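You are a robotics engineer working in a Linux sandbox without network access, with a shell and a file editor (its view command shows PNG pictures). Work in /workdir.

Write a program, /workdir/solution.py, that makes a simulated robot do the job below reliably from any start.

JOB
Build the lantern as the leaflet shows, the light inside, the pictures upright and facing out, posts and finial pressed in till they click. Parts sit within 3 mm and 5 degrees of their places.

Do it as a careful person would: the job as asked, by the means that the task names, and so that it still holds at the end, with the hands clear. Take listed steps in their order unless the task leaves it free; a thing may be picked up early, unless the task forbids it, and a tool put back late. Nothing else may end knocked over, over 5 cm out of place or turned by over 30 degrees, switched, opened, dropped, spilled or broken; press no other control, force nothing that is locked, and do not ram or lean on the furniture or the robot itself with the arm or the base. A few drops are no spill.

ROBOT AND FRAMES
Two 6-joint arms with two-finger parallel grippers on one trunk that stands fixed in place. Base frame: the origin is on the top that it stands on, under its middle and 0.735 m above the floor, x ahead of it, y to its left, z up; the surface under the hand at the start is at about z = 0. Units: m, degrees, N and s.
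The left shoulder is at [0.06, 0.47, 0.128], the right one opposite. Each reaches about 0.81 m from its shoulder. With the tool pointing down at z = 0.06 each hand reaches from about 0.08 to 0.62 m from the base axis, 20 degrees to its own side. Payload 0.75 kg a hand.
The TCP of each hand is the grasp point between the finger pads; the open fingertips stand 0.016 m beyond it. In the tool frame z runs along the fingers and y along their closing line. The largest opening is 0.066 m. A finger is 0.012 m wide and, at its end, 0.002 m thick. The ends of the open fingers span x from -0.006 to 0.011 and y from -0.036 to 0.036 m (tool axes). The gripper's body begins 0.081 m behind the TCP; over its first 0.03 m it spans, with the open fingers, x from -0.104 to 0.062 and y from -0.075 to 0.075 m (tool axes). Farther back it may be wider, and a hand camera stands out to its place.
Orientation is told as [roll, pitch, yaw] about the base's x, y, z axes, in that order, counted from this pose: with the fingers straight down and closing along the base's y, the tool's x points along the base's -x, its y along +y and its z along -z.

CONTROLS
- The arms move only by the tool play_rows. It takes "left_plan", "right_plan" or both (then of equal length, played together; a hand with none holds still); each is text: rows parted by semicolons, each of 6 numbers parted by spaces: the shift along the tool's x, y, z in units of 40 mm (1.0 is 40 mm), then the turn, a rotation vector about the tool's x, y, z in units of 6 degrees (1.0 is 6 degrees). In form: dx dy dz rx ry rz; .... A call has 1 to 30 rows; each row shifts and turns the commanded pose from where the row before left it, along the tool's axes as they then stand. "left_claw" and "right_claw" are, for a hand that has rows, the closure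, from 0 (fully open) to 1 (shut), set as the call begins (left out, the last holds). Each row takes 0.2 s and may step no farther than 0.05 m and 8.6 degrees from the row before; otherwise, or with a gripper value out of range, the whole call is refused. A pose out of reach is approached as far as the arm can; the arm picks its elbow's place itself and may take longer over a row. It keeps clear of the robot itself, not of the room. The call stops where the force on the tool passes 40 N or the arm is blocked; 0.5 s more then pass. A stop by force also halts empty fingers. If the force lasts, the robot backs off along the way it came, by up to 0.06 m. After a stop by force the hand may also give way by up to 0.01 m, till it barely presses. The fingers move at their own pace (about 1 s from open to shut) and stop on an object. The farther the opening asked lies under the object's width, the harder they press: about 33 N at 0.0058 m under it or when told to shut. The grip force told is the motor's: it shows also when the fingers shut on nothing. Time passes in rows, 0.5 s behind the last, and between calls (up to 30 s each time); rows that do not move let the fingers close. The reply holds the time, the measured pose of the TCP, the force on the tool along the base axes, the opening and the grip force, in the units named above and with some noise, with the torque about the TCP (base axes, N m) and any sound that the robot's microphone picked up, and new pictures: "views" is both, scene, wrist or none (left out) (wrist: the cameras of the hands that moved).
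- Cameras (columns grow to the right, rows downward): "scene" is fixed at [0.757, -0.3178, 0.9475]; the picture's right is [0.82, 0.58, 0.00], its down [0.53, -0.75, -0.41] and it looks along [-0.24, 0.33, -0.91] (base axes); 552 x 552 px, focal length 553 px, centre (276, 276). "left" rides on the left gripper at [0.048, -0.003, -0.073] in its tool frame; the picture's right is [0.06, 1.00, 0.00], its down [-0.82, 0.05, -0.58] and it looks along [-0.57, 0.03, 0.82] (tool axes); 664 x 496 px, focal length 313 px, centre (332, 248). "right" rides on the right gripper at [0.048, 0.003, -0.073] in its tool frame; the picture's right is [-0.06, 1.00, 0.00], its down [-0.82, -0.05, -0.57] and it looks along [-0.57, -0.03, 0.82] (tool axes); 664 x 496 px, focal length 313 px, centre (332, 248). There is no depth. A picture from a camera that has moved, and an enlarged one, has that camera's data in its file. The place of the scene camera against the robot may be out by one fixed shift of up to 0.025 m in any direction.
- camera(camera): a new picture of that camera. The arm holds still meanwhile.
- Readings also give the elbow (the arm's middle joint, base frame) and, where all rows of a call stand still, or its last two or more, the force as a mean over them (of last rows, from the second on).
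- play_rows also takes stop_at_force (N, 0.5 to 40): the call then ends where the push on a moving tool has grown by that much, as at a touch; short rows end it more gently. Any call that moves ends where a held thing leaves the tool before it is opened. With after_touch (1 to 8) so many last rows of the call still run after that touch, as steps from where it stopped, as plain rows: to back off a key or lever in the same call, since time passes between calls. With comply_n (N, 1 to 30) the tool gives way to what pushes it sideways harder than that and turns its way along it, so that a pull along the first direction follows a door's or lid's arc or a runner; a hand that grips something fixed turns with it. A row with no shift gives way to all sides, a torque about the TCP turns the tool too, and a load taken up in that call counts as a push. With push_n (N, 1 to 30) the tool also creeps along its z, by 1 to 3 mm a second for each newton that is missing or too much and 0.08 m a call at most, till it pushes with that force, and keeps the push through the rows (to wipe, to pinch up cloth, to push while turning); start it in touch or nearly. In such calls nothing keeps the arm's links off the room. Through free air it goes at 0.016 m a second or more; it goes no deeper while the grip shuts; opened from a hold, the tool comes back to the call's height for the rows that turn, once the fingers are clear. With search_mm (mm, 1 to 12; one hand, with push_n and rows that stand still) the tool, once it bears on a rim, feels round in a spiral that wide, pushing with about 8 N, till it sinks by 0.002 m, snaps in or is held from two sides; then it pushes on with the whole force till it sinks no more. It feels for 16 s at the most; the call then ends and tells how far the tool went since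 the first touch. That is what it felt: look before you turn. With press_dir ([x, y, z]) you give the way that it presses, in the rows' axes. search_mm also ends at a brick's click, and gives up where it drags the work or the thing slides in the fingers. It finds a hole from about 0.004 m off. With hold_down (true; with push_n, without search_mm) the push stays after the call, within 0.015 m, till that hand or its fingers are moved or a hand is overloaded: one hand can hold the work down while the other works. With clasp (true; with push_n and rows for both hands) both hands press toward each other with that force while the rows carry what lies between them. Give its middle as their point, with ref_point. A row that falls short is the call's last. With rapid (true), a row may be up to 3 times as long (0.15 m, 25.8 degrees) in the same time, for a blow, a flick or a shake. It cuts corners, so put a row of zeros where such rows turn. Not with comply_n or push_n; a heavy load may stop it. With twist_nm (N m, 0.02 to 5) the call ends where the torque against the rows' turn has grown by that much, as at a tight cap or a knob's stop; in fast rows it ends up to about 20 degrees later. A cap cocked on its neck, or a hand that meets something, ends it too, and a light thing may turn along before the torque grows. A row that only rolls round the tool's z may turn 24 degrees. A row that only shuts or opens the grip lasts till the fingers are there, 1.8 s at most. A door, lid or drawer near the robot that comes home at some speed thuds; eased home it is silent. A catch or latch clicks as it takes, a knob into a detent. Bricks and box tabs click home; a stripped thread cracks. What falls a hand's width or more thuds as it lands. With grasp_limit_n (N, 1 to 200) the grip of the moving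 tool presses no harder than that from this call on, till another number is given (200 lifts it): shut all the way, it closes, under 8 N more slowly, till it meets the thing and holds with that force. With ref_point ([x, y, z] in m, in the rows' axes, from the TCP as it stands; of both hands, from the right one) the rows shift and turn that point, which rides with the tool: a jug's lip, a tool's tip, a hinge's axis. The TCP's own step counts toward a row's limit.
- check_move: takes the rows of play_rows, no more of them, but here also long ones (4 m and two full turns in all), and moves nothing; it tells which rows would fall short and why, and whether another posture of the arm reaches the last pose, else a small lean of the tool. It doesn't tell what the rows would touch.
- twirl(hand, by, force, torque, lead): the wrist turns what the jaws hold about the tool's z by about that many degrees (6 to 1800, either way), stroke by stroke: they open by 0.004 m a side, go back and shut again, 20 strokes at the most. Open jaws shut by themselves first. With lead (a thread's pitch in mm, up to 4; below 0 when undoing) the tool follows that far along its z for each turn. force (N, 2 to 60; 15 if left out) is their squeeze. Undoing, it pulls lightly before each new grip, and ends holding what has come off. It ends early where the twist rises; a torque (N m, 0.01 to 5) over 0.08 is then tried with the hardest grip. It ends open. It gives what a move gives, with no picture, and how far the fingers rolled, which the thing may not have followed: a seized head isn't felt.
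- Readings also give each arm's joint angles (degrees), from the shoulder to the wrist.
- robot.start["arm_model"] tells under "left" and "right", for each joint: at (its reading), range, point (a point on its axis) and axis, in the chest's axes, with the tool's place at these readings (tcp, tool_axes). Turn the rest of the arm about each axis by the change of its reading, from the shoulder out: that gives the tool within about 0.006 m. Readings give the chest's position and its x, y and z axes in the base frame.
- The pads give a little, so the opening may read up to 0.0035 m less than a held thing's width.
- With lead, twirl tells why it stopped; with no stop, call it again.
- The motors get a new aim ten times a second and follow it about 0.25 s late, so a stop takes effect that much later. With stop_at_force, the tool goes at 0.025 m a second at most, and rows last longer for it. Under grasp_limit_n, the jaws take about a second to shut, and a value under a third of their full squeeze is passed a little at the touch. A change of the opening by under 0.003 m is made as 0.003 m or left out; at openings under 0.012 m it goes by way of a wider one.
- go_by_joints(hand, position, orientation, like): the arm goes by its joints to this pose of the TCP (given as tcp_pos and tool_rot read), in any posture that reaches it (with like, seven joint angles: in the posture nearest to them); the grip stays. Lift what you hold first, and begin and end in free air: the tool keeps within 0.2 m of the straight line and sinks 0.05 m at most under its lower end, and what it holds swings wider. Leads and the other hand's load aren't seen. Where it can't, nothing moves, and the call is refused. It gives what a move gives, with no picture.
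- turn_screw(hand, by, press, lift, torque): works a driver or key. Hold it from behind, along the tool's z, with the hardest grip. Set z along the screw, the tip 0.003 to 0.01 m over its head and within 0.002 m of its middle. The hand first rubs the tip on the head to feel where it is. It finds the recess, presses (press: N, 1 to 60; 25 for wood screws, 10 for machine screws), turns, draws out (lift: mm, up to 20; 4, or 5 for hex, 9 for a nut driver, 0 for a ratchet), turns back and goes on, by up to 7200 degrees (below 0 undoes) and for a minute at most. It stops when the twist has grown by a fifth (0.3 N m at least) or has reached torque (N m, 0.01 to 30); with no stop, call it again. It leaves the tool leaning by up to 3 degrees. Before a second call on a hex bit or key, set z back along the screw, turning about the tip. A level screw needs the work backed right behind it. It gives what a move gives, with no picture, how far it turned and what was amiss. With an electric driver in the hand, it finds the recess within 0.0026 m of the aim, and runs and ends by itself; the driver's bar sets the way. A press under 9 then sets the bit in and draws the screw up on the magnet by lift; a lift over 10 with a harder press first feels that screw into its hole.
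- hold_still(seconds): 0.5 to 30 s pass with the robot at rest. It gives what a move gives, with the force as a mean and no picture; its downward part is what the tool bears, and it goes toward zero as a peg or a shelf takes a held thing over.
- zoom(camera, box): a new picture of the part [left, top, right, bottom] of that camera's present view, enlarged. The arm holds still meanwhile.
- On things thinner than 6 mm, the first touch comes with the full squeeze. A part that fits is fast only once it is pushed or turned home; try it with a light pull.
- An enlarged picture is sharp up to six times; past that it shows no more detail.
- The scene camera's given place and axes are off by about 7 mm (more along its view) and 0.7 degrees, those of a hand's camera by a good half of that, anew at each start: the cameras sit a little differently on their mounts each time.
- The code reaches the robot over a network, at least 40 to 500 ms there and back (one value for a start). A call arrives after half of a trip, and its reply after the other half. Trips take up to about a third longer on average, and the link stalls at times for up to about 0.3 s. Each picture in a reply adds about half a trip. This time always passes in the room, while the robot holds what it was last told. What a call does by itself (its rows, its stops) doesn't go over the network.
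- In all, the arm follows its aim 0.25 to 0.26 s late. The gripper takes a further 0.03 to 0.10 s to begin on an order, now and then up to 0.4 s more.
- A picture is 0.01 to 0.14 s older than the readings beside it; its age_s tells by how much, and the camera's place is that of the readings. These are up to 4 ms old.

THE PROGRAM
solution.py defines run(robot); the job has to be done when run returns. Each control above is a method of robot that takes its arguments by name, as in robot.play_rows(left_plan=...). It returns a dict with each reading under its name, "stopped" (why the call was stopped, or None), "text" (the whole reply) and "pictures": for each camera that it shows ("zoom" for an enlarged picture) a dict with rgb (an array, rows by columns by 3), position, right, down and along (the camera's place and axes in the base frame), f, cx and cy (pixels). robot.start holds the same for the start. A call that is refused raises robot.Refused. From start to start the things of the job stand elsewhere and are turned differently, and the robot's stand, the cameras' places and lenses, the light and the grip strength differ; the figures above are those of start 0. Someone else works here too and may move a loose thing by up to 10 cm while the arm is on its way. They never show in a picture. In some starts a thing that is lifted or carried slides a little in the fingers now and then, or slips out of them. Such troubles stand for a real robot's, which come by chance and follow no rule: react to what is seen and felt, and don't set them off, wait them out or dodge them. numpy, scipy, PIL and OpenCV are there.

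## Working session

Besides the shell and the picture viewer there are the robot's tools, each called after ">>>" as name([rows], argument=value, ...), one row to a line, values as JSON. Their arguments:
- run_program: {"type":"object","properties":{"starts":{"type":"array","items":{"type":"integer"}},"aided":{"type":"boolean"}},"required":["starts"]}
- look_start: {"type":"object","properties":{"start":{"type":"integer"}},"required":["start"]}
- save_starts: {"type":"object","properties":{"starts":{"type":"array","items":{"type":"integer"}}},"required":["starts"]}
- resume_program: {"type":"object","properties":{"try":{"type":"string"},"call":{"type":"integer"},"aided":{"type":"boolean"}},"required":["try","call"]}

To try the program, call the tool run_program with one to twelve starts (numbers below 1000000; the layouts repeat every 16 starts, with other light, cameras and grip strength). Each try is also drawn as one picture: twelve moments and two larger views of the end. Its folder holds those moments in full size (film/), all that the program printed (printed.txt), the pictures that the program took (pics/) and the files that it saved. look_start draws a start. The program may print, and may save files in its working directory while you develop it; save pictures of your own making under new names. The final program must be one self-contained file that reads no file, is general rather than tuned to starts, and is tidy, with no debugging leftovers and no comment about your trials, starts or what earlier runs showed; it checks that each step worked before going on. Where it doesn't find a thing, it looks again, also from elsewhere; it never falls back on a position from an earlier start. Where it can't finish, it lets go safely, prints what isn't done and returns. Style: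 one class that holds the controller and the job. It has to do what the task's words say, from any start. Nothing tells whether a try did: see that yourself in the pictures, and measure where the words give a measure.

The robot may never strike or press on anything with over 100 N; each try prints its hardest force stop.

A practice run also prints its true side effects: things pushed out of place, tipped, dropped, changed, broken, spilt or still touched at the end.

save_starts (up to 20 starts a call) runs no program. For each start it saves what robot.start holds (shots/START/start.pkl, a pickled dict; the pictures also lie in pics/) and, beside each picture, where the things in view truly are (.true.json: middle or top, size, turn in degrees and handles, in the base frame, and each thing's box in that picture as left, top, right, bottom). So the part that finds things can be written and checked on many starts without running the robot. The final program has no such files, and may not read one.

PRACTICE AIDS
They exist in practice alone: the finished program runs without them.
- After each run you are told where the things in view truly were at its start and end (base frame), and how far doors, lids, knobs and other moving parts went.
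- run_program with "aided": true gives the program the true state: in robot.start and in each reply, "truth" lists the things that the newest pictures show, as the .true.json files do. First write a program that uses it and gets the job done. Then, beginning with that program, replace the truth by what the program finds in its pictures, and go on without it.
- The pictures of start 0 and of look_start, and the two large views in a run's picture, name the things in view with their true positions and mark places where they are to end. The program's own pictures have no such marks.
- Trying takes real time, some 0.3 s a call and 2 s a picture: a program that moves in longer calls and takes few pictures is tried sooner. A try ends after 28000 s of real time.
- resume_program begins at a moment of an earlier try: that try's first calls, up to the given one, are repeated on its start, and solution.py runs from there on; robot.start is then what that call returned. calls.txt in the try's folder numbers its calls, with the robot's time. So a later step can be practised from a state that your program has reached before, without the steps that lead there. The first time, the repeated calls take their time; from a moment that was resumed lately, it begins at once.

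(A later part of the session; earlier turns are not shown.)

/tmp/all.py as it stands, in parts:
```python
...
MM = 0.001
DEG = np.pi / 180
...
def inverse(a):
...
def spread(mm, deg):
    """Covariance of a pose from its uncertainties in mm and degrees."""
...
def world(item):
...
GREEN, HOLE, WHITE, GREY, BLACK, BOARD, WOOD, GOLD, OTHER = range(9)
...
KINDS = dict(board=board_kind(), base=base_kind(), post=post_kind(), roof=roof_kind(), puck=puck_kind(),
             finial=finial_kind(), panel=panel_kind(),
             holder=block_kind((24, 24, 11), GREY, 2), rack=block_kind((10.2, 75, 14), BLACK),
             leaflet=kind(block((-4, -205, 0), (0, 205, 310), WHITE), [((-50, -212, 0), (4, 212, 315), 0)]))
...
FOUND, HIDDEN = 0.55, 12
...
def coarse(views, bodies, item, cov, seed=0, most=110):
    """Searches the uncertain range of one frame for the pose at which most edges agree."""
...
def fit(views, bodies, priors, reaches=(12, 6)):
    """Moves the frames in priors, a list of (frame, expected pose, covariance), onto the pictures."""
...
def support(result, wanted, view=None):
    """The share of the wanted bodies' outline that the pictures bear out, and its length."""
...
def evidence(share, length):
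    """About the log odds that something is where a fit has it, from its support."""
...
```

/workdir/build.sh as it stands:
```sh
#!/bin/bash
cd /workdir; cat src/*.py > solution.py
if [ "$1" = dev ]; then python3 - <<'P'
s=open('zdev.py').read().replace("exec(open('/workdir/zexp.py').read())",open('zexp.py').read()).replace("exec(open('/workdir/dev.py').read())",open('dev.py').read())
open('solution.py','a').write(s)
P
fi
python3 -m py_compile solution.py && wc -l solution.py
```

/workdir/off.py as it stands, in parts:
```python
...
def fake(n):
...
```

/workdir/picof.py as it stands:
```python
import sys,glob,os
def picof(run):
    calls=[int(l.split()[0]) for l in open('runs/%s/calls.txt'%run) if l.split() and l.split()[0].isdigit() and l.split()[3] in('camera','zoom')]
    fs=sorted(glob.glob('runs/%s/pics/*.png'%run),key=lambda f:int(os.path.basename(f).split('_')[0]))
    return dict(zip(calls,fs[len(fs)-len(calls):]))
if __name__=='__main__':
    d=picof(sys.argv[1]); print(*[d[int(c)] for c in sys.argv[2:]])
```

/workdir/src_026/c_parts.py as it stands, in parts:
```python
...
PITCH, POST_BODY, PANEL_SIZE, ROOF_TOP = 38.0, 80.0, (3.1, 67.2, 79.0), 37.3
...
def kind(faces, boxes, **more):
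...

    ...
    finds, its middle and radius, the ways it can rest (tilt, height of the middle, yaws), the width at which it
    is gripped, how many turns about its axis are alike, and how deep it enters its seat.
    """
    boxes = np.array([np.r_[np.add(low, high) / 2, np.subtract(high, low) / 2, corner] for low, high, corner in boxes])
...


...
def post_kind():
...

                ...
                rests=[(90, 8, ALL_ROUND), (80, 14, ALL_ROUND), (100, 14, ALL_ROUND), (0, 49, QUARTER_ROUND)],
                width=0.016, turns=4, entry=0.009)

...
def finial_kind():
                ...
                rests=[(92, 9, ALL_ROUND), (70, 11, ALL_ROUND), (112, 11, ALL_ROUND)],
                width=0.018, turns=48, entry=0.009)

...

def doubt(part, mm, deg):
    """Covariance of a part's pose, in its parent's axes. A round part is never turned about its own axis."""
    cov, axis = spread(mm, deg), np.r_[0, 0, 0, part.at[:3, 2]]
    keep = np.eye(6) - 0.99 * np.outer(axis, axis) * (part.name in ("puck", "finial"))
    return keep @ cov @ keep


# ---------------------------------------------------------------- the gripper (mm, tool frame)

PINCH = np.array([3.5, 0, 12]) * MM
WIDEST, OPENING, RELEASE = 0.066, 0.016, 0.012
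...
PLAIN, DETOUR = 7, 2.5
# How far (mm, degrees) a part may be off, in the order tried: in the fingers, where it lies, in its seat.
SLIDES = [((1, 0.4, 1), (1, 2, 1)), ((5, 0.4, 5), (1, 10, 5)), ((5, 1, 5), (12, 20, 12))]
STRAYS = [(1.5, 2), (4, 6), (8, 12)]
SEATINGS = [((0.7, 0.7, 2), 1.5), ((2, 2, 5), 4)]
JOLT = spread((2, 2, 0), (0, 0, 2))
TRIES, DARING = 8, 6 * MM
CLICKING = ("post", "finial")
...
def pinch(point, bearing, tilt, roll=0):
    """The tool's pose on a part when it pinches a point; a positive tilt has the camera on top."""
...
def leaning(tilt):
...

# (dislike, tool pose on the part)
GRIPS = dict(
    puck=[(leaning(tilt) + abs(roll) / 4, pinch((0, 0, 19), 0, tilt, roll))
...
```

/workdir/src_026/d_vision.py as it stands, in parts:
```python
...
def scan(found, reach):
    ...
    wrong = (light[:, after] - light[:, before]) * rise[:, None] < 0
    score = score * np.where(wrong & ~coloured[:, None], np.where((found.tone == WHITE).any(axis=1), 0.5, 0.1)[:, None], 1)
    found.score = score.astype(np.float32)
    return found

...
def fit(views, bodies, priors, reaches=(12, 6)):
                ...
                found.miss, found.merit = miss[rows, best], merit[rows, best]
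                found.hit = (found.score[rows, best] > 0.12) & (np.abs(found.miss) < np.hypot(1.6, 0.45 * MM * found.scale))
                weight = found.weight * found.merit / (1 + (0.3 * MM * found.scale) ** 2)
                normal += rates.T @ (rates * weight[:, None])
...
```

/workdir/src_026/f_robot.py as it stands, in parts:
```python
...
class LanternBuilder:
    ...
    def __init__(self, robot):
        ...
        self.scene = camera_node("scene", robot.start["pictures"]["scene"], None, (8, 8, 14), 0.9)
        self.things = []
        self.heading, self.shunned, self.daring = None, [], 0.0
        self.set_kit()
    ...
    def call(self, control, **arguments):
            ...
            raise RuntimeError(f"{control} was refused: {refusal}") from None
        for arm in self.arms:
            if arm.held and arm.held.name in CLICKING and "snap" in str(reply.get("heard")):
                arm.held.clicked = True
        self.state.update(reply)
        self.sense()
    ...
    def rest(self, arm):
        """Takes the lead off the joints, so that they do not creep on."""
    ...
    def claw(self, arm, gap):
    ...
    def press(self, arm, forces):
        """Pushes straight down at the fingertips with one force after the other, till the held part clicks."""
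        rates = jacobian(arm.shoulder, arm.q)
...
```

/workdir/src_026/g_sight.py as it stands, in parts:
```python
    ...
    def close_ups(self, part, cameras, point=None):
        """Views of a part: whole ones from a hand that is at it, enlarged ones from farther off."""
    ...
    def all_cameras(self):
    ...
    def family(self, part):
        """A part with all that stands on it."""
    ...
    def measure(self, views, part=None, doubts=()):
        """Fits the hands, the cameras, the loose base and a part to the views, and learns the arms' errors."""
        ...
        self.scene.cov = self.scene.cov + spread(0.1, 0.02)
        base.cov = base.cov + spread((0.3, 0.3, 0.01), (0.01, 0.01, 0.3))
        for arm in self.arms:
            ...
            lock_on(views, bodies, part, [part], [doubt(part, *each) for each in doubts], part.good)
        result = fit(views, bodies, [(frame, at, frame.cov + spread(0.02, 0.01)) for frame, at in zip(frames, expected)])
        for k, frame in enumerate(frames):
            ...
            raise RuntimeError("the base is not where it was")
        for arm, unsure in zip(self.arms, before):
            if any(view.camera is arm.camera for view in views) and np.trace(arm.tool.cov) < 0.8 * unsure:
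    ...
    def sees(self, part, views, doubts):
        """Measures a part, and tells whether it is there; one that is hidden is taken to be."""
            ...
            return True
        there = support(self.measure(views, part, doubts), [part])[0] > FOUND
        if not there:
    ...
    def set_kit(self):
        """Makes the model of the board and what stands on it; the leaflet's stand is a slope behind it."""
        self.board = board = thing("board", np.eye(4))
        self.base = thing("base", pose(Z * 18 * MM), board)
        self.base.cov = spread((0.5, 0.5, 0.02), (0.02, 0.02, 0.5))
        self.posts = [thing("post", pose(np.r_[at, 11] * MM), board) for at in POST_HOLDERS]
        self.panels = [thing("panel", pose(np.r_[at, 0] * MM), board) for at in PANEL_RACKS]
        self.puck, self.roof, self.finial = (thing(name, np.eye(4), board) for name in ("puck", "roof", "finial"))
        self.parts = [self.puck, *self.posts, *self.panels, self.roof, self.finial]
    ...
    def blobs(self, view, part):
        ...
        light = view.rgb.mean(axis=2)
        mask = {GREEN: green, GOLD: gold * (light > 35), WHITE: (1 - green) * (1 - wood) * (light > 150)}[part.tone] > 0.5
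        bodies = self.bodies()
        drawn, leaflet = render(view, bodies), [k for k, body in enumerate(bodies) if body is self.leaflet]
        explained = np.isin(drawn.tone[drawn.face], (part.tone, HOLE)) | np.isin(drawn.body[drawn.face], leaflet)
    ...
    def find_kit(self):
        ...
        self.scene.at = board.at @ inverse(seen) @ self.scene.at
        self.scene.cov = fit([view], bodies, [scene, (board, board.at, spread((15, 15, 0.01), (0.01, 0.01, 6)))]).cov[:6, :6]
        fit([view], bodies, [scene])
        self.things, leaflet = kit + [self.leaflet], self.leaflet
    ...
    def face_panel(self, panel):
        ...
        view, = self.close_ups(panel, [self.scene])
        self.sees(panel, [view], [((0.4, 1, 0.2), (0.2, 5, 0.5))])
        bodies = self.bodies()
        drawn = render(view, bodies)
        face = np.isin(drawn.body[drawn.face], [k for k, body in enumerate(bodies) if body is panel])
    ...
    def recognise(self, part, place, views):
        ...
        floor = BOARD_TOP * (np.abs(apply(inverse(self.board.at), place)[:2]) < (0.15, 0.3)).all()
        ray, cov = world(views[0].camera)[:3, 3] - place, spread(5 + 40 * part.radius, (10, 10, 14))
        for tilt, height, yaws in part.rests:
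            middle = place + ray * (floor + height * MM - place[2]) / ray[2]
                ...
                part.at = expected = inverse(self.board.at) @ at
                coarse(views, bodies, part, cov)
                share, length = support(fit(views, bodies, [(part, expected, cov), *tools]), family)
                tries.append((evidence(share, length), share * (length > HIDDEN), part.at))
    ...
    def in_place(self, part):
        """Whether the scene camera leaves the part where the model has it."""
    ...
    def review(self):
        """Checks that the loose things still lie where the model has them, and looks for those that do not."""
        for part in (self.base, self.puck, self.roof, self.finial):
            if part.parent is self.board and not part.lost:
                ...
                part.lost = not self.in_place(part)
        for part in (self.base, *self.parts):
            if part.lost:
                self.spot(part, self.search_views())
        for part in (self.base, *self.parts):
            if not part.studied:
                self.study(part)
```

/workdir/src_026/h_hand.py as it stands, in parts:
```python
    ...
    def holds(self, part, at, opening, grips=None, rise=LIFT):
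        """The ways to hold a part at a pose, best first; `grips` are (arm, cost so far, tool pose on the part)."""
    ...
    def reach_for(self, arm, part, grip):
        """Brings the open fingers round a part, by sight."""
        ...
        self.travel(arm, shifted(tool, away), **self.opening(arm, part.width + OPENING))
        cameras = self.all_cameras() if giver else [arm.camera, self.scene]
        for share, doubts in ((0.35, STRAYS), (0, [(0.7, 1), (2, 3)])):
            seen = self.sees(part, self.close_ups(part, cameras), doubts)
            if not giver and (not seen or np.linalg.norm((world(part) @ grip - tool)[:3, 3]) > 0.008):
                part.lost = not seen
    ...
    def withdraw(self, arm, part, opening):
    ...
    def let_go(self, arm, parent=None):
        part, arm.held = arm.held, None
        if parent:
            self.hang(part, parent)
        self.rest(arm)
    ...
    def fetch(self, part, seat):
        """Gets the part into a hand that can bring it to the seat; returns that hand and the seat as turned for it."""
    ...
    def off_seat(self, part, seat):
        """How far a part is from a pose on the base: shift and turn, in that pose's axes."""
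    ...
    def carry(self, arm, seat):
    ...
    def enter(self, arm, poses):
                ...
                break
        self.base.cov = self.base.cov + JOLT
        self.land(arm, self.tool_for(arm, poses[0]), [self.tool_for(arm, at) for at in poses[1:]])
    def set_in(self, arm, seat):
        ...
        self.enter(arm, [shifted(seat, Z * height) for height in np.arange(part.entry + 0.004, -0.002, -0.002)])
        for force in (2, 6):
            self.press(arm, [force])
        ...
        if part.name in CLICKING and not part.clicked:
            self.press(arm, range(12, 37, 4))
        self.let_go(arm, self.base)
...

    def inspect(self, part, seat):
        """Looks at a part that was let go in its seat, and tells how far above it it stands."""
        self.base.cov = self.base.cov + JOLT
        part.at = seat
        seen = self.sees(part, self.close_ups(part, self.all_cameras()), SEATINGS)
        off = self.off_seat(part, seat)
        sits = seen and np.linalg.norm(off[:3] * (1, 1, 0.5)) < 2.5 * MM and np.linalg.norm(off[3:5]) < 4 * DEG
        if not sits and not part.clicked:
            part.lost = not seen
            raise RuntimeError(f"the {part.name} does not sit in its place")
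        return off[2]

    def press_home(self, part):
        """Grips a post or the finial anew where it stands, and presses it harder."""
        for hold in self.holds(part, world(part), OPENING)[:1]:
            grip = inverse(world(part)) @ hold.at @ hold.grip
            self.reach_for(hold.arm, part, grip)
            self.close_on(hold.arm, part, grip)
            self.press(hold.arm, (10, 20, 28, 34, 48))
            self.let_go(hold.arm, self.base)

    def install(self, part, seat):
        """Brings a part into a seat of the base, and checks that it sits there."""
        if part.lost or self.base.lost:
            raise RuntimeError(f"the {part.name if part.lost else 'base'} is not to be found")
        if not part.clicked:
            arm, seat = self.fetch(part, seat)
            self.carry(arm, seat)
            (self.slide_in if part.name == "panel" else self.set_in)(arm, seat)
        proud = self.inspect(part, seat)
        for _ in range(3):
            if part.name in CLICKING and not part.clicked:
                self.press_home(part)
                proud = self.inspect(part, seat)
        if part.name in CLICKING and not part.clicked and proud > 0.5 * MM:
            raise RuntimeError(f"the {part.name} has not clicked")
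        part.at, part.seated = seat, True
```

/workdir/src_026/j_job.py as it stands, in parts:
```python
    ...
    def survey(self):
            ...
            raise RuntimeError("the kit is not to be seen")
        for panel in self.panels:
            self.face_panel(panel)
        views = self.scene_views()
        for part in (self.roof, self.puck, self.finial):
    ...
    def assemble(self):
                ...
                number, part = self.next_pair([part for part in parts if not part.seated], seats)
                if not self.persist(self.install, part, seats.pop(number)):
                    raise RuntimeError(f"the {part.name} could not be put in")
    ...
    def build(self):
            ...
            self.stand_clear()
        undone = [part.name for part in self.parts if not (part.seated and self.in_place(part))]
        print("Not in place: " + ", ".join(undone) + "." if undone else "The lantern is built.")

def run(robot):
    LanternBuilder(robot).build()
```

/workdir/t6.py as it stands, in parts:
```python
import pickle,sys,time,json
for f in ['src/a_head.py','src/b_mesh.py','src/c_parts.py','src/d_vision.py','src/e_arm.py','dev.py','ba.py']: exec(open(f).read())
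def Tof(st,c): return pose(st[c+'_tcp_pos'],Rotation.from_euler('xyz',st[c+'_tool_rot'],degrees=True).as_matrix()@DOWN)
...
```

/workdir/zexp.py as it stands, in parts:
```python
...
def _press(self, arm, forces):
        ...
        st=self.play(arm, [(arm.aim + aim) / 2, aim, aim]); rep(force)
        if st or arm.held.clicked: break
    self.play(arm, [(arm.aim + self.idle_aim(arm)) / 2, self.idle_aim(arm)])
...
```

```bash
cd /workdir && cat sub.py && cat > e1.py <<'E'
from sub import *
c,f,g,h,j='src/c_parts.py','src/f_robot.py','src/g_sight.py','src/h_hand.py','src/j_job.py'
sub(c,'''    is gripped, how many turns about its axis are alike, and how deep it enters its seat.
''','''    is gripped, how many turns about its axis are alike, and how deep it enters its seat. One that clicks has the
    push (N) that a grip on its sides can give, and the height of a ledge on which the fingertips can bear instead.
''')
sub(c,"width=0.016, turns=4, entry=0.009)","width=0.016, turns=4, entry=0.009, push=36, ledge=POST_BODY)")
sub(c,"width=0.018, turns=48, entry=0.009)","width=0.018, turns=48, entry=0.009, push=20, ledge=13)")
between(c,"def doubt(","# ---------------------------------------------------------------- the gripper",'''def doubt(part, mm, deg):
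    """Covariance of a part's pose, in its parent's axes. The base stands flat, and round parts are not spun."""
    axis = np.r_[0, 0, 0, part.at[:3, 2]]
    keep = np.eye(6) - 0.99 * np.outer(axis, axis) * (part.name in ("puck", "finial"))
    if part.name == "base":
        keep = np.diag((1, 1, 0.005, 0.005, 0.005, 1))
    return keep @ spread(mm, deg) @ keep


''')
sub(c,'''where it lies, in its seat.
''','''where it lies, in a rack, in its seat.
''')
sub(c,"SEATINGS =","LEANS = [((0.5, 1.5, 0.5), (0.5, 3, 1)), ((1.5, 3, 1), (1, 8, 2))]\nSEATINGS =")
sub(c,'''# (dislike, tool pose on the part)
''','''def over_ledge(height, tilt):
    """The pinch on a part's axis that has the lowest corner of the fingertips just over a ledge."""
    return pinch((0, 0, height + 1.5 + 4 * np.cos(tilt * DEG) + 5 * np.sin(abs(tilt) * DEG)), 0, tilt)


# (dislike, tool pose on the part)
''')
sub(f,'''        self.things = []
''','''        self.things, self.fitting = [], None
''')
sub(f,'''        for arm in self.arms:
            if arm.held and arm.held.name in CLICKING and "snap" in str(reply.get("heard")):
                arm.held.clicked = True
''','''        heard = str(reply.get("heard"))
        if self.fitting and ("snap" in heard or "pop" in heard):
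            self.fitting.clicked = "pop" not in heard
''')
sub(f,"till the held part clicks.","till the part clicks.")
sub(f,"or arm.held.clicked:","or self.fitting.clicked:")
between(g,"        base.cov = base.cov + spread((0.3, 0.3, 0.01)","        for arm in self.arms:\n            own =","        base.cov = base.cov + doubt(base, 0.3, 0.3)\n")
between(g,"        result = fit(views, bodies, [(frame, at, frame.cov","        for arm, unsure in zip",'''        result = fit(views, bodies, [(f, at, f.cov + spread(0.005, 0.001)) for f, at in zip(frames, expected)])
        share, length = support(result, self.family(base))
        if length > 60 and share < 0.6:
            for frame, at in zip(frames, expected):
                frame.at = at
            base.cov = base.cov + doubt(base, *JOLT)
            raise RuntimeError("the base is not where it was")
        for k, frame in enumerate(frames):
            frame.cov = result.cov[6 * k:6 * k + 6, 6 * k:6 * k + 6]
''')
sub(c,"JOLT = spread((2, 2, 0), (0, 0, 2))","JOLT = 2, 2")
sub(g,"there = support(self.measure(views, part, doubts), [part])[0] > FOUND","there = evidence(*support(self.measure(views, part, doubts), [part])) > -1.5")
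sub(g,"self.base.cov = spread((0.5, 0.5, 0.02), (0.02, 0.02, 0.5))","self.base.cov = doubt(self.base, 0.5, 0.5)")
sub(g,'''        """Makes the model of the board and what stands on it; the leaflet's stand is a slope behind it."""
''','''        """Makes the model of the board and what stands on it; the leaflet's stand is a slope behind it.

        The panels lean loosely in their racks, so their edges are not used to measure anything else.
        """
''')
sub(g,'''        self.puck, self.roof, self.finial = (thing''','''        for panel in self.panels:
            panel.tracked = False
        self.puck, self.roof, self.finial = (thing''')
sub(g,'''        self.sees(panel, [view], [((0.4, 1, 0.2), (0.2, 5, 0.5))])
        bodies = self.bodies()
''','''        bodies, panel.tracked = self.bodies(), True
        lock_on([view], bodies, panel, [panel], [doubt(panel, *each) for each in LEANS], panel.good)
        panel.tracked = False
''')
sub(g,'''        ray, cov = world(views[0].camera)[:3, 3] - place, spread(5 + 40 * part.radius, (10, 10, 14))
''','''        ray = world(views[0].camera)[:3, 3] - place
''')
sub(g,'''                coarse(views, bodies, part, cov)
''','''                cov = doubt(part, 5 + 40 * part.radius, (10, 10, 14))
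                coarse(views, bodies, part, cov)
''')
between(g,"        for part in (self.base, self.puck, self.roof, self.finial):","        for part in (self.base, *self.parts):\n            if part.lost:",'''        for part in (self.base, *self.parts):
            loose = part.parent is self.board and part.name not in ("post", "panel")
            if (loose or part.lost) and any(item is part for item in self.things):
                part.lost = not self.in_place(part)
                if part.lost and part.name in ("post", "panel"):
                    part.parent, part.at = self.board, part.home
                    part.lost = not self.in_place(part)
''')
sub(h,'''        cameras = self.all_cameras() if giver else [arm.camera, self.scene]
        for share, doubts in ((0.35, STRAYS), (0, [(0.7, 1), (2, 3)])):
''','''        cameras, part.tracked = self.all_cameras() if giver else [arm.camera, self.scene], True
        strays = LEANS if part.name == "panel" and not giver else STRAYS
        for share, doubts in ((0.35, strays), (0, [(0.7, 1), (2, 3)])):
''')
sub(h,"tool)[:3, 3]) > 0.008):","tool)[:3, 3]) > 0.012):")
sub(h,'''        part, arm.held = arm.held, None
''','''        part, arm.held = arm.held, None
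        part.seated = parent is self.base
''')
s=open(h).read().replace("self.base.cov + JOLT","self.base.cov + doubt(self.base, *JOLT)"); open(h,'w').write(s)
sub(h,"for force in (2, 6):","for force in (2, 6, 12, 18):")
sub(h,"range(12, 37, 4)","range(12, part.push + 1, 4)")
s=open(h).read(); s=s[:s.index("    def inspect(")]+'''    def inspect(self, part, seat):
        """Checks that a part which was let go in its seat sits there."""
        self.base.cov = self.base.cov + doubt(self.base, *JOLT)
        part.parent, part.at = self.base, seat
        seen = self.sees(part, self.close_ups(part, self.all_cameras()), SEATINGS)
        off = self.off_seat(part, seat)
        sits = seen and np.linalg.norm(off[:3] * (1, 1, 0.5)) < 2.5 * MM and np.linalg.norm(off[3:5]) < 4 * DEG
        if not sits and not part.clicked:
            part.seated, part.lost = False, not seen
            raise RuntimeError(f"the {part.name} does not sit in its place")
        part.at = seat

    def press_home(self, part):
        """Takes a post by its pin or the finial by its ball, so that the fingers cannot slide down, and presses."""
        grips = [(arm, leaning(tilt), over_ledge(part.ledge, tilt))
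                 for tilt in range(-90, 91, 10) for arm in self.arms]
        for hold in self.holds(part, world(part), OPENING, grips)[:1]:
            self.reach_for(hold.arm, part, inverse(world(part)) @ hold.at @ hold.grip)
            self.rest(hold.arm)
            try:
                self.claw(hold.arm, 0)
                self.press(hold.arm, (10, 20, 26, 31, 36, 44))
            finally:
                self.withdraw(hold.arm, part, RELEASE)

    def install(self, part, seat):
        """Brings a part into a seat of the base, and checks that it sits there."""
        self.fitting = part
        if part.lost or self.base.lost:
            raise RuntimeError(f"the {part.name if part.lost else 'base'} is not to be found")
        if not part.seated:
            arm, seat = self.fetch(part, seat)
            self.carry(arm, seat)
            (self.slide_in if part.name == "panel" else self.set_in)(arm, seat)
        self.inspect(part, seat)
        if part.name in CLICKING and not part.clicked:
            self.press_home(part)
            self.inspect(part, seat)
            if not part.clicked:
                raise RuntimeError(f"the {part.name} has not clicked")
'''; open(h,'w').write(s)
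sub(j,"seats.pop(number)):","seats.pop(number)) and not part.seated:")
between(j,"        undone = [","\n\ndef run(",'''        undone = [f"a {part.name} is not in place" for part in self.parts if not (part.seated and self.in_place(part))]
        undone += [f"a {part.name} has not clicked" for part in self.parts
                   if part.seated and part.name in CLICKING and not part.clicked]
        print("Not done: " + ", ".join(undone) + "." if undone else "The lantern is built.")
''')
E
python3 e1.py && cp zexp_full.py zexp.py && ./build.sh dev && awk 'length>120{print FILENAME": "FNR}' src/*.py; sed -n '/def review/,$p' src/g_sight.py
```

```text
def sub(f,a,b):
    f='/workdir/'+f; s=open(f).read(); assert s.count(a)==1,(f,s.count(a),a); open(f,'w').write(s.replace(a,b))
def between(f,a,b,new):
    f='/workdir/'+f; s=open(f).read(); i=s.index(a); j=s.index(b,i+1) if b else len(s); open(f,'w').write(s[:i]+new+s[j:])
2128 solution.py
src/d_vision.py: 192
src/d_vision.py: 274
src/g_sight.py: 147
src/g_sight.py: 178
    def review(self):
        """Checks that the loose things still lie where the model has them, and looks for those that do not."""
        for part in (self.base, *self.parts):
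            loose = part.parent is self.board and part.name not in ("post", "panel")
            if (loose or part.lost) and any(item is part for item in self.things):
                part.lost = not self.in_place(part)
                if part.lost and part.name in ("post", "panel"):
                    part.parent, part.at = self.board, part.home
                    part.lost = not self.in_place(part)
        for part in (self.base, *self.parts):
            if part.lost:
                self.spot(part, self.search_views())
        for part in (self.base, *self.parts):
            if not part.studied:
                self.study(part)
```

```bash
cd /workdir && cat > e2.py <<'E'
from sub import *
c,d,f,g,h,j='src/c_parts.py','src/d_vision.py','src/f_robot.py','src/g_sight.py','src/h_hand.py','src/j_job.py'
between(g,"        for part in (self.base, *self.parts):\n            loose =","        for part in (self.base, *self.parts):\n            if part.lost:",'''        for part in (self.base, self.puck, self.roof, self.finial):
            if part.parent is self.board and not part.lost:
                part.lost = not self.in_place(part)
        for part in self.parts:
            if part.parent is self.base and part.lost:
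                part.lost = not self.in_place(part)
                part.seated &= not part.lost
        for part in (*self.posts, *self.panels):
            if part.lost and any(item is part for item in self.things):
                part.parent, part.at = self.board, part.home
                part.lost = not self.in_place(part)
''')
sub(d,'''    score = score * np.where(wrong & ~coloured[:, None], np.where((found.tone == WHITE).any(axis=1), 0.5, 0.1)[:, None], 1)
    found.score = score.astype(np.float32)
''','''    penalty = np.where(coloured, 1, np.where((found.tone == WHITE).any(axis=1), 0.5, 0.1))
    found.score = (score * np.where(wrong, penalty[:, None], 1)).astype(np.float32)
''')
sub(d,'''                found.hit = (found.score[rows, best] > 0.12) & (np.abs(found.miss) < np.hypot(1.6, 0.45 * MM * found.scale))
''','''                close = np.abs(found.miss) < np.hypot(1.6, 0.45 * MM * found.scale)
                found.hit = close & (found.score[rows, best] > 0.12)
''')
sub(g,'''        mask = {GREEN: green, GOLD: gold * (light > 35), WHITE: (1 - green) * (1 - wood) * (light > 150)}[part.tone] > 0.5
        bodies = self.bodies()
''','''        shades = {GREEN: green, GOLD: gold * (light > 35), WHITE: (1 - green) * (1 - wood) * (light > 150)}
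        mask, bodies = shades[part.tone] > 0.5, self.bodies()
''')
sub(g,'''        self.scene.cov = fit([view], bodies, [scene, (board, board.at, spread((15, 15, 0.01), (0.01, 0.01, 6)))]).cov[:6, :6]
''','''        on_table = board, board.at, spread((15, 15, 0.01), (0.01, 0.01, 6))
        self.scene.cov = fit([view], bodies, [scene, on_table]).cov[:6, :6]
''')
import re
for n in 'a_head e_arm'.split():
    p='src/%s.py'%n; s=open(p).read(); s=re.sub(r'\n{4,}','\n\n\n',s); open(p,'w').write(s)
E
python3 e2.py && ./build.sh dev && awk 'length>120{print FILENAME": "FNR}' src/*.py; tail -c 60 src/a_head.py | od -c | tail -3; cat t8.py | head -30; cat > t13.py <<'E'
from off import *
# offline: are there holds for pressing every post / the finial by the ledge?
for n in (0,1,4,5,9):
    self=fake(n); st=self.steps()
    out=[]
    with self.imagined(st[:2]):
        for p in self.posts:
            grips=[(arm,leaning(t),over_ledge(p.ledge,t)) for t in range(-90,91,10) for arm in self.arms]
            hs=self.holds(p,world(p),OPENING,grips); out.append('%s %.1f z%.2f (%d)'%(hs[0].arm.name[0],hs[0].cost,(hs[0].at@hs[0].grip)[2,2],len(hs)) if hs else None)
    with self.imagined(st):
        p=self.finial; grips=[(arm,leaning(t),over_ledge(p.ledge,t)) for t in range(-90,91,10) for arm in self.arms]
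        hs=self.holds(p,world(p),OPENING,grips); out.append('F %s %.1f z%.2f (%d)'%(hs[0].arm.name[0],hs[0].cost,(hs[0].at@hs[0].grip)[2,2],len(hs)) if hs else None)
    print(n,self.board.at[1,3],out)
E
python3 t13.py
```

```text
2132 solution.py
0000040   s   _   o   n   (   i   t   e   m   .   p   a   r   e   n   t
0000060   ,       o   t   h   e   r   )   )  \n  \n  \n
0000074
exec(open('off.py').read())
def desc(h):
    if h is None: return 'NONE'
    if isinstance(h,np.ndarray): return 'stage%s'%(h[:2,3]*1000).round()
    g=h.grip; p=apply(g,PINCH)/MM
    s='%s%+d@%d,%d%s'%(h.arm.name[0],round(np.arctan2(-g[1,2],-g[2,2])/DEG) if abs(g[0,1])>.9 else round(np.arctan2(-g[0,2],-g[2,2])/DEG),round(p[1]),round(p[2]),'^' if g[2,0]>0 else 'v')
    return s+('>'+desc(h.then) if getattr(h,'then',None) is not None else '')
if __name__=='__main__':
  for n in map(int,sys.argv[1:]):
    self=fake(n); print(n,'y0',self.board.at[1,3])
    for parts,seats in self.steps():
        parts,seats=list(parts),list(seats)
        while parts:
            t=time.time(); k,part=self.next_pair(parts,seats)
            h=self.plan(part,seats[k]); print('  ',part.name,(part.at[:2,3]*1000).round(),'->',(seats[k][:2,3]*1000).round(),desc(h),h and round(h.cost,1),'%.0fs'%(time.time()-t))
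            part.parent,part.at=self.base,seats.pop(k); parts=[p for p in parts if p is not part]
0 -0.07 ['r 0.9 z-0.77 (20)', 'r 0.3 z-0.94 (26)', 'r 0.0 z-0.98 (24)', 'r 0.3 z-0.94 (20)', 'F r 0.3 z-0.94 (28)']
1 -0.12 ['r 0.5 z-0.87 (20)', 'r 0.1 z-0.98 (25)', 'r 0.0 z-1.00 (22)', 'r 0.1 z-0.98 (17)', 'F r 0.2 z-0.94 (26)']
4 -0.02 ['l 1.0 z-0.64 (19)', 'l 0.4 z-0.87 (27)', 'r 0.2 z-0.94 (26)', 'r 0.6 z-0.77 (20)', 'F r 0.4 z-0.87 (29)']
5 -0.12 ['r 0.4 z-0.87 (20)', 'r 0.1 z-0.98 (26)', 'r 0.0 z-1.00 (22)', 'r 0.1 z-0.98 (17)', 'F r 0.2 z-0.94 (26)']
9 -0.07 ['r 0.8 z-0.77 (20)', 'r 0.3 z-0.94 (28)', 'r 0.0 z-0.98 (24)', 'r 0.3 z-0.94 (20)', 'F r 0.3 z-0.94 (28)']
```

```bash
cd /workdir && cat >> zexp.py <<'E'
if int(os.getcwd().split('start')[-1]) in (17,35,41,43): KINDS['post']['push']=12
E
./build.sh dev
```

```text
2133 solution.py
```

>>> run_program(starts=[17,32,35,36,39,40,41,42,43,44,45,46])

```text
start 17: the program ran to its end; ended at 955 s after 739 calls; force stops 0; side effects: none; picture: runs/028_start17/film.png
truly, at the start (base frame, m): light puck middle [0.647, 0.041, 0.017], turned 152.0 degrees; picture panel middle [0.557, 0.008, 0.051], turned 90.0 degrees; picture panel middle [0.557, 0.11, 0.051], turned 90.0 degrees; picture panel middle [0.472, 0.008, 0.051], turned 90.0 degrees; picture panel middle [0.472, 0.11, 0.051], turned 90.0 degrees; lantern roof middle [0.38, -0.315, 0.03], turned 90.0 degrees; corner post middle [0.555, -0.245, 0.061], turned 90.0 degrees; corner post middle [0.555, -0.315, 0.061], turned 90.0 degrees; corner post middle [0.477, -0.245, 0.061], turned 90.0 degrees; corner post middle [0.477, -0.315, 0.061], turned 90.0 degrees; finial middle [0.431, -0.218, 0.02], turned -33.0 degrees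; leaflet middle [0.186, -0.109, 0.133], turned 91.0 degrees; lantern base middle [0.47, -0.12, 0.02], turned 90.0 degrees; lantern kit board middle [0.47, -0.12, 0.013], turned 90.0 degrees
truly, at the end (base frame, m): picture panel middle [0.465, -0.159, 0.069], turned 2.0 degrees; picture panel middle [0.425, -0.123, 0.069], turned -88.0 degrees; picture panel middle [0.461, -0.083, 0.069], turned -177.0 degrees; picture panel middle [0.501, -0.119, 0.069], turned 93.0 degrees; lantern roof middle [0.463, -0.122, 0.128], turned -87.0 degrees; corner post middle [0.503, -0.157, 0.068], turned 93.0 degrees; corner post middle [0.427, -0.161, 0.068], turned 92.0 degrees; corner post middle [0.499, -0.081, 0.068], turned 93.0 degrees; corner post middle [0.423, -0.085, 0.068], turned 2.0 degrees; finial middle [0.463, -0.122, 0.156], turned -54.0 degrees; leaflet middle [0.186, -0.109, 0.133], turned 91.0 degrees; lantern base middle [0.463, -0.121, 0.02], turned 93.0 degrees; lantern kit board middle [0.47, -0.12, 0.013], turned 90.0 degrees
The lantern is built.
real 1677 s, cpu 189 s

start 32: the program ran to its end; ended at 895 s after 630 calls; force stops 0; side effects: none; picture: runs/028_start32/film.png
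truly, at the start (base frame, m): light puck middle [0.58, -0.067, 0.028], turned 23.0 degrees; picture panel middle [0.557, 0.058, 0.051], turned 90.0 degrees; picture panel middle [0.557, 0.16, 0.051], turned 90.0 degrees; picture panel middle [0.472, 0.058, 0.051], turned 90.0 degrees; picture panel middle [0.472, 0.16, 0.051], turned 90.0 degrees; lantern roof middle [0.389, -0.36, 0.03], turned -33.0 degrees; corner post middle [0.555, -0.195, 0.061], turned 90.0 degrees; corner post middle [0.555, -0.265, 0.061], turned 90.0 degrees; corner post middle [0.477, -0.195, 0.061], turned 90.0 degrees; corner post middle [0.477, -0.265, 0.061], turned 90.0 degrees; finial middle [0.479, 0.244, 0.012], turned 75.0 degrees; leaflet middle [0.2, -0.1, 0.133], turned 90.0 degrees; lantern base middle [0.47, -0.07, 0.02], turned 90.0 degrees; lantern kit board middle [0.47, -0.07, 0.013], turned 90.0 degrees
truly, at the end (base frame, m): picture panel middle [0.504, -0.073, 0.069], turned 92.0 degrees; picture panel middle [0.464, -0.036, 0.069], turned -178.0 degrees; lantern roof middle [0.465, -0.075, 0.128], turned 92.0 degrees; corner post middle [0.505, -0.11, 0.068], turned 93.0 degrees; corner post middle [0.429, -0.114, 0.068], turned 93.0 degrees; corner post middle [0.502, -0.035, 0.068], turned 92.0 degrees; corner post middle [0.426, -0.038, 0.068], turned -88.0 degrees; finial middle [0.465, -0.075, 0.156], turned 164.0 degrees; leaflet middle [0.2, -0.1, 0.133], turned 90.0 degrees
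The lantern is built.
real 1503 s, cpu 144 s

start 35: the program ran to its end; ended at 1046 s after 688 calls; force stops 0; side effects: none; picture: runs/028_start35/film.png
truly, at the start (base frame, m): light puck middle [0.592, -0.068, 0.028], turned 162.0 degrees; picture panel middle [0.557, 0.058, 0.051], turned 90.0 degrees; picture panel middle [0.557, 0.16, 0.051], turned 90.0 degrees; picture panel middle [0.472, 0.058, 0.051], turned 90.0 degrees; picture panel middle [0.472, 0.16, 0.051], turned 90.0 degrees; lantern roof middle [0.498, -0.361, 0.03], turned -155.0 degrees; corner post middle [0.555, -0.195, 0.061], turned 90.0 degrees; corner post middle [0.555, -0.265, 0.061], turned 90.0 degrees; corner post middle [0.477, -0.195, 0.061], turned 90.0 degrees; corner post middle [0.477, -0.265, 0.061], turned 90.0 degrees; finial middle [0.393, 0.225, 0.02], turned 132.0 degrees; leaflet middle [0.174, -0.084, 0.133], turned 88.0 degrees; lantern base middle [0.47, -0.07, 0.02], turned 90.0 degrees; lantern kit board middle [0.47, -0.07, 0.013], turned 90.0 degrees
truly, at the end (base frame, m): picture panel middle [0.507, -0.069, 0.069], turned 91.0 degrees; lantern roof middle [0.468, -0.07, 0.128], turned -89.0 degrees; corner post middle [0.43, -0.032, 0.068], turned -179.0 degrees; corner post middle [0.431, -0.108, 0.068], turned 91.0 degrees; corner post middle [0.506, -0.031, 0.068], turned 2.0 degrees; corner post middle [0.507, -0.107, 0.068], turned 1.0 degrees; finial middle [0.468, -0.07, 0.156], turned 109.0 degrees
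The lantern is built.
real 1710 s, cpu 152 s

start 36: the program ran to its end; ended at 944 s after 617 calls; force stops 0; side effects: none; picture: runs/028_start36/film.png
truly, at the start (base frame, m): light puck middle [0.595, 0.002, 0.028], turned -98.0 degrees; picture panel middle [0.557, 0.108, 0.051], turned 90.0 degrees; picture panel middle [0.557, 0.21, 0.051], turned 90.0 degrees; picture panel middle [0.472, 0.108, 0.051], turned 90.0 degrees; picture panel middle [0.472, 0.21, 0.051], turned 90.0 degrees; lantern roof middle [0.452, -0.312, 0.03], turned -33.0 degrees; corner post middle [0.555, -0.145, 0.061], turned 90.0 degrees; corner post middle [0.555, -0.215, 0.061], turned 90.0 degrees; corner post middle [0.477, -0.145, 0.061], turned 90.0 degrees; corner post middle [0.477, -0.215, 0.061], turned 90.0 degrees; finial middle [0.39, -0.06, 0.02], turned -25.0 degrees; leaflet middle [0.194, -0.047, 0.133], turned 86.0 degrees; lantern base middle [0.47, -0.02, 0.02], turned 90.0 degrees; lantern kit board middle [0.47, -0.02, 0.013], turned 90.0 degrees
truly, at the end (base frame, m): picture panel middle [0.467, 0.013, 0.069], turned 179.0 degrees; picture panel middle [0.505, -0.026, 0.069], turned 89.0 degrees; picture panel middle [0.429, -0.024, 0.069], turned -91.0 degrees; lantern roof middle [0.466, -0.025, 0.128], turned 89.0 degrees; corner post middle [0.504, -0.063, 0.068], turned 89.0 degrees; corner post middle [0.428, -0.062, 0.068], turned 89.0 degrees; corner post middle [0.505, 0.013, 0.068], turned 90.0 degrees; corner post middle [0.429, 0.014, 0.068], turned 89.0 degrees; finial middle [0.466, -0.025, 0.156], turned -129.0 degrees
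The lantern is built.
real 1615 s, cpu 182 s

start 39: the program ran to its end; ended at 847 s after 619 calls; force stops 0; side effects: none; picture: runs/028_start39/film.png
truly, at the start (base frame, m): light puck middle [0.638, -0.24, 0.023], turned -171.0 degrees; picture panel middle [0.557, 0.058, 0.051], turned 90.0 degrees; picture panel middle [0.557, 0.16, 0.051], turned 90.0 degrees; picture panel middle [0.472, 0.058, 0.051], turned 90.0 degrees; picture panel middle [0.472, 0.16, 0.051], turned 90.0 degrees; lantern roof middle [0.376, -0.231, 0.03], turned 75.0 degrees; corner post middle [0.555, -0.195, 0.061], turned 90.0 degrees; corner post middle [0.555, -0.265, 0.061], turned 90.0 degrees; corner post middle [0.477, -0.195, 0.061], turned 90.0 degrees; corner post middle [0.477, -0.265, 0.061], turned 90.0 degrees; finial middle [0.462, 0.254, 0.009], turned 36.0 degrees
truly, at the end (base frame, m): picture panel middle [0.505, -0.07, 0.069], turned 91.0 degrees; picture panel middle [0.466, -0.033, 0.069], turned -179.0 degrees; lantern roof middle [0.467, -0.072, 0.128], turned -89.0 degrees; corner post middle [0.428, -0.034, 0.068], turned -178.0 degrees; corner post middle [0.43, -0.11, 0.068], turned 92.0 degrees; corner post middle [0.504, -0.032, 0.068], turned 2.0 degrees; corner post middle [0.506, -0.108, 0.068], turned -178.0 degrees; finial middle [0.467, -0.072, 0.156], turned -140.0 degrees
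The lantern is built.
real 1457 s, cpu 147 s

start 40: the program ran to its end; ended at 929 s after 669 calls; force stops 0; side effects: none; picture: runs/028_start40/film.png
truly, at the start (base frame, m): light puck middle [0.522, -0.355, 0.028], turned -38.0 degrees; picture panel middle [0.557, 0.058, 0.051], turned 90.0 degrees; picture panel middle [0.557, 0.16, 0.051], turned 90.0 degrees; picture panel middle [0.472, 0.058, 0.051], turned 90.0 degrees; picture panel middle [0.472, 0.16, 0.051], turned 90.0 degrees; lantern roof middle [0.38, -0.265, 0.03], turned 90.0 degrees; corner post middle [0.555, -0.195, 0.061], turned 90.0 degrees; corner post middle [0.555, -0.265, 0.061], turned 90.0 degrees; corner post middle [0.477, -0.195, 0.061], turned 90.0 degrees; corner post middle [0.477, -0.265, 0.061], turned 90.0 degrees; finial middle [0.421, -0.149, 0.02], turned -98.0 degrees
truly, at the end (base frame, m): picture panel middle [0.466, -0.036, 0.069], turned 180.0 degrees; picture panel middle [0.503, -0.075, 0.069], turned 90.0 degrees; picture panel middle [0.465, -0.112, 0.069], turned 0.0 degrees; picture panel middle [0.427, -0.074, 0.069], turned -90.0 degrees; lantern roof middle [0.466, -0.075, 0.128], turned -90.0 degrees; corner post middle [0.427, -0.036, 0.068], turned -180.0 degrees; corner post middle [0.427, -0.112, 0.068], turned 90.0 degrees; corner post middle [0.503, -0.036, 0.068], turned 0.0 degrees; corner post middle [0.503, -0.112, 0.068], turned -179.0 degrees; finial middle [0.466, -0.075, 0.156], turned -24.0 degrees
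The lantern is built.
real 1666 s, cpu 211 s

start 41: the program ran to its end; ended at 1023 s after 744 calls; force stops 0; side effects: none; picture: runs/028_start41/film.png
truly, at the start (base frame, m): light puck middle [0.359, 0.003, 0.028], turned 102.0 degrees; picture panel middle [0.557, 0.058, 0.051], turned 90.0 degrees; picture panel middle [0.557, 0.16, 0.051], turned 90.0 degrees; picture panel middle [0.472, 0.058, 0.051], turned 90.0 degrees; picture panel middle [0.472, 0.16, 0.051], turned 90.0 degrees; lantern roof middle [0.543, -0.346, 0.03], turned 2.0 degrees; corner post middle [0.555, -0.195, 0.061], turned 90.0 degrees; corner post middle [0.555, -0.265, 0.061], turned 90.0 degrees; corner post middle [0.477, -0.195, 0.061], turned 90.0 degrees; corner post middle [0.477, -0.265, 0.061], turned 90.0 degrees; finial middle [0.652, 0.122, 0.009], turned 174.0 degrees; leaflet middle [0.194, -0.042, 0.133], turned 88.0 degrees; lantern base middle [0.47, -0.07, 0.02], turned 90.0 degrees; lantern kit board middle [0.47, -0.07, 0.013], turned 90.0 degrees
truly, at the end (base frame, m): picture panel middle [0.497, -0.078, 0.069], turned 90.0 degrees; picture panel middle [0.46, -0.039, 0.069], turned 180.0 degrees; lantern roof middle [0.46, -0.076, 0.128], turned 90.0 degrees; corner post middle [0.497, -0.115, 0.068], turned 89.0 degrees; corner post middle [0.421, -0.115, 0.068], turned 90.0 degrees; corner post middle [0.498, -0.039, 0.068], turned 0.0 degrees; corner post middle [0.422, -0.039, 0.068], turned -91.0 degrees; finial middle [0.46, -0.076, 0.156], turned -81.0 degrees
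Setback: no grip brings the finial to its place.
Setback: the finial is not where it was.
The lantern is built.
real 1724 s, cpu 219 s

start 42: the program ran to its end; ended at 1041 s after 668 calls; force stops 0; side effects: none; picture: runs/028_start42/film.png
truly, at the start (base frame, m): light puck middle [0.356, -0.009, 0.028], turned -139.0 degrees; picture panel middle [0.557, 0.058, 0.051], turned 90.0 degrees; picture panel middle [0.557, 0.16, 0.051], turned 90.0 degrees; picture panel middle [0.472, 0.058, 0.051], turned 90.0 degrees; picture panel middle [0.472, 0.16, 0.051], turned 90.0 degrees; lantern roof middle [0.469, -0.359, 0.03], turned 172.0 degrees; corner post middle [0.555, -0.195, 0.061], turned 90.0 degrees; corner post middle [0.555, -0.265, 0.061], turned 90.0 degrees; corner post middle [0.477, -0.195, 0.061], turned 90.0 degrees; corner post middle [0.477, -0.265, 0.061], turned 90.0 degrees; finial middle [0.641, -0.054, 0.009], turned 120.0 degrees; leaflet middle [0.179, -0.045, 0.133], turned 89.0 degrees; lantern base middle [0.47, -0.07, 0.02], turned 90.0 degrees; lantern kit board middle [0.47, -0.07, 0.013], turned 90.0 degrees
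truly, at the end (base frame, m): picture panel middle [0.467, -0.032, 0.069], turned -178.0 degrees; picture panel middle [0.507, -0.069, 0.069], turned 92.0 degrees; picture panel middle [0.471, -0.108, 0.069], turned 2.0 degrees; lantern roof middle [0.469, -0.071, 0.128], turned 2.0 degrees; corner post middle [0.43, -0.034, 0.068], turned -178.0 degrees; corner post middle [0.432, -0.11, 0.068], turned 92.0 degrees; corner post middle [0.506, -0.031, 0.068], turned 3.0 degrees; corner post middle [0.508, -0.107, 0.068], turned 92.0 degrees; finial middle [0.469, -0.071, 0.156], turned -153.0 degrees
Setback: the puck is not to be found.
The lantern is built.
real 1708 s, cpu 166 s

start 43: the program ran to its end; ended at 1257 s after 733 calls; force stops 0; side effects: none; picture: runs/028_start43/film.png
truly, at the start (base frame, m): light puck middle [0.606, 0.1, 0.028], turned -15.0 degrees; picture panel middle [0.557, 0.108, 0.051], turned 90.0 degrees; picture panel middle [0.557, 0.21, 0.051], turned 90.0 degrees; picture panel middle [0.472, 0.108, 0.051], turned 90.0 degrees; picture panel middle [0.472, 0.21, 0.051], turned 90.0 degrees; lantern roof middle [0.388, -0.181, 0.03], turned -72.0 degrees; corner post middle [0.555, -0.145, 0.061], turned 90.0 degrees; corner post middle [0.555, -0.215, 0.061], turned 90.0 degrees; corner post middle [0.477, -0.145, 0.061], turned 90.0 degrees; corner post middle [0.477, -0.215, 0.061], turned 90.0 degrees; finial middle [0.393, 0.262, 0.02], turned -65.0 degrees; leaflet middle [0.165, -0.039, 0.133], turned 93.0 degrees; lantern base middle [0.47, -0.02, 0.02], turned 90.0 degrees; lantern kit board middle [0.47, -0.02, 0.013], turned 90.0 degrees
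truly, at the end (base frame, m): picture panel middle [0.505, -0.023, 0.069], turned 89.0 degrees; lantern roof middle [0.467, -0.022, 0.128], turned -1.0 degrees; corner post middle [0.504, -0.061, 0.068], turned 89.0 degrees; corner post middle [0.428, -0.06, 0.068], turned 89.0 degrees; corner post middle [0.506, 0.015, 0.068], turned 90.0 degrees; corner post middle [0.43, 0.016, 0.068], turned 88.0 degrees; finial middle [0.467, -0.022, 0.156], turned 158.0 degrees
Setback: the fingers missed the puck.
The lantern is built.
real 1932 s, cpu 187 s

start 44: the program ran to its end; ended at 899 s after 632 calls; force stops 0; side effects: none; picture: runs/028_start44/film.png
truly, at the start (base frame, m): light puck middle [0.376, 0.109, 0.028], turned -75.0 degrees; picture panel middle [0.557, 0.058, 0.051], turned 90.0 degrees; picture panel middle [0.557, 0.16, 0.051], turned 90.0 degrees; picture panel middle [0.472, 0.058, 0.051], turned 90.0 degrees; picture panel middle [0.472, 0.16, 0.051], turned 90.0 degrees; lantern roof middle [0.479, -0.364, 0.03], turned -70.0 degrees; corner post middle [0.555, -0.195, 0.061], turned 90.0 degrees; corner post middle [0.555, -0.265, 0.061], turned 90.0 degrees; corner post middle [0.477, -0.195, 0.061], turned 90.0 degrees; corner post middle [0.477, -0.265, 0.061], turned 90.0 degrees; finial middle [0.609, 0.111, 0.02], turned -106.0 degrees; leaflet middle [0.187, -0.064, 0.133], turned 93.0 degrees; lantern base middle [0.47, -0.07, 0.02], turned 90.0 degrees; lantern kit board middle [0.47, -0.07, 0.013], turned 90.0 degrees
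truly, at the end (base frame, m): picture panel middle [0.469, -0.035, 0.069], turned -179.0 degrees; picture panel middle [0.507, -0.072, 0.069], turned 91.0 degrees; picture panel middle [0.47, -0.11, 0.069], turned 1.0 degrees; lantern roof middle [0.469, -0.073, 0.128], turned 91.0 degrees; corner post middle [0.508, -0.11, 0.068], turned 91.0 degrees; corner post middle [0.432, -0.111, 0.068], turned 91.0 degrees; corner post middle [0.506, -0.034, 0.068], turned 91.0 degrees; corner post middle [0.43, -0.035, 0.068], turned -179.0 degrees; finial middle [0.469, -0.073, 0.156], turned -175.0 degrees
The lantern is built.
real 1565 s, cpu 173 s

start 45: the program ran to its end; ended at 640 s after 451 calls; force stops 0; side effects: none; picture: runs/028_start45/film.png
truly, at the start (base frame, m): light puck middle [0.582, -0.079, 0.028], turned -105.0 degrees; picture panel middle [0.557, 0.058, 0.051], turned 90.0 degrees; picture panel middle [0.557, 0.16, 0.051], turned 90.0 degrees; picture panel middle [0.472, 0.058, 0.051], turned 90.0 degrees; picture panel middle [0.472, 0.16, 0.051], turned 90.0 degrees; lantern roof middle [0.374, -0.223, 0.03], turned 10.0 degrees; corner post middle [0.555, -0.195, 0.061], turned 90.0 degrees; corner post middle [0.555, -0.265, 0.061], turned 90.0 degrees; corner post middle [0.477, -0.195, 0.061], turned 90.0 degrees; corner post middle [0.477, -0.265, 0.061], turned 90.0 degrees; finial middle [0.526, 0.107, 0.02], turned -78.0 degrees; leaflet middle [0.18, -0.089, 0.133], turned 91.0 degrees; lantern base middle [0.47, -0.07, 0.02], turned 90.0 degrees; lantern kit board middle [0.47, -0.07, 0.013], turned 90.0 degrees
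truly, at the end (base frame, m): light puck middle [0.418, -0.331, 0.028], turned -95.0 degrees; picture panel middle [0.558, 0.058, 0.051], turned 90.0 degrees; picture panel middle [0.558, 0.16, 0.051], turned 90.0 degrees; picture panel middle [0.473, 0.058, 0.051], turned 90.0 degrees; picture panel middle [0.473, 0.16, 0.051], turned 90.0 degrees; lantern roof middle [0.374, -0.223, 0.03], turned 10.0 degrees; corner post middle [0.555, -0.195, 0.061], turned 90.0 degrees; corner post middle [0.555, -0.265, 0.061], turned 90.0 degrees; corner post middle [0.477, -0.195, 0.061], turned 90.0 degrees; corner post middle [0.477, -0.265, 0.061], turned 90.0 degrees; finial middle [0.526, 0.107, 0.02], turned -78.0 degrees
Setback: the puck caught on the rim.
Setback: the puck caught on the rim.
Setback: the puck caught on the rim.
Setback: the puck caught on the rim.
Setback: the puck caught on the rim.
Setback: the puck caught on the rim.
Setback: the puck caught on the rim.
Setback: the puck caught on the rim.
Giving up: the puck could not be put in.
Not done: a puck is not in place, a post is not in place, a post is not in place, a post is not in place, a post is not in place, a panel is not in place, a panel is not in place, a panel is not in place, a panel is not in place, a roof is not in place, a finial is not in place.
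real 1180 s, cpu 129 s

start 46: the program ran to its end; ended at 903 s after 663 calls; force stops 0; side effects: none; picture: runs/028_start46/film.png
truly, at the start (base frame, m): light puck middle [0.399, 0.12, 0.028], turned -9.0 degrees; picture panel middle [0.557, 0.058, 0.051], turned 90.0 degrees; picture panel middle [0.557, 0.16, 0.051], turned 90.0 degrees; picture panel middle [0.472, 0.058, 0.051], turned 90.0 degrees; picture panel middle [0.472, 0.16, 0.051], turned 90.0 degrees; lantern roof middle [0.362, -0.251, 0.03], turned 1.0 degrees; corner post middle [0.555, -0.195, 0.061], turned 90.0 degrees; corner post middle [0.555, -0.265, 0.061], turned 90.0 degrees; corner post middle [0.477, -0.195, 0.061], turned 90.0 degrees; corner post middle [0.477, -0.265, 0.061], turned 90.0 degrees; finial middle [0.505, 0.242, 0.011], turned 94.0 degrees; leaflet middle [0.187, -0.071, 0.133], turned 87.0 degrees; lantern base middle [0.47, -0.07, 0.02], turned 90.0 degrees; lantern kit board middle [0.47, -0.07, 0.013], turned 90.0 degrees
truly, at the end (base frame, m): picture panel middle [0.431, -0.072, 0.069], turned -89.0 degrees; picture panel middle [0.506, -0.071, 0.069], turned 91.0 degrees; lantern roof middle [0.468, -0.072, 0.128], turned -179.0 degrees; corner post middle [0.429, -0.034, 0.068], turned -179.0 degrees; corner post middle [0.431, -0.11, 0.068], turned 91.0 degrees; corner post middle [0.505, -0.033, 0.068], turned 1.0 degrees; corner post middle [0.507, -0.109, 0.068], turned -179.0 degrees; finial middle [0.468, -0.072, 0.156], turned 144.0 degrees
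The lantern is built.
real 1545 s, cpu 163 s
```

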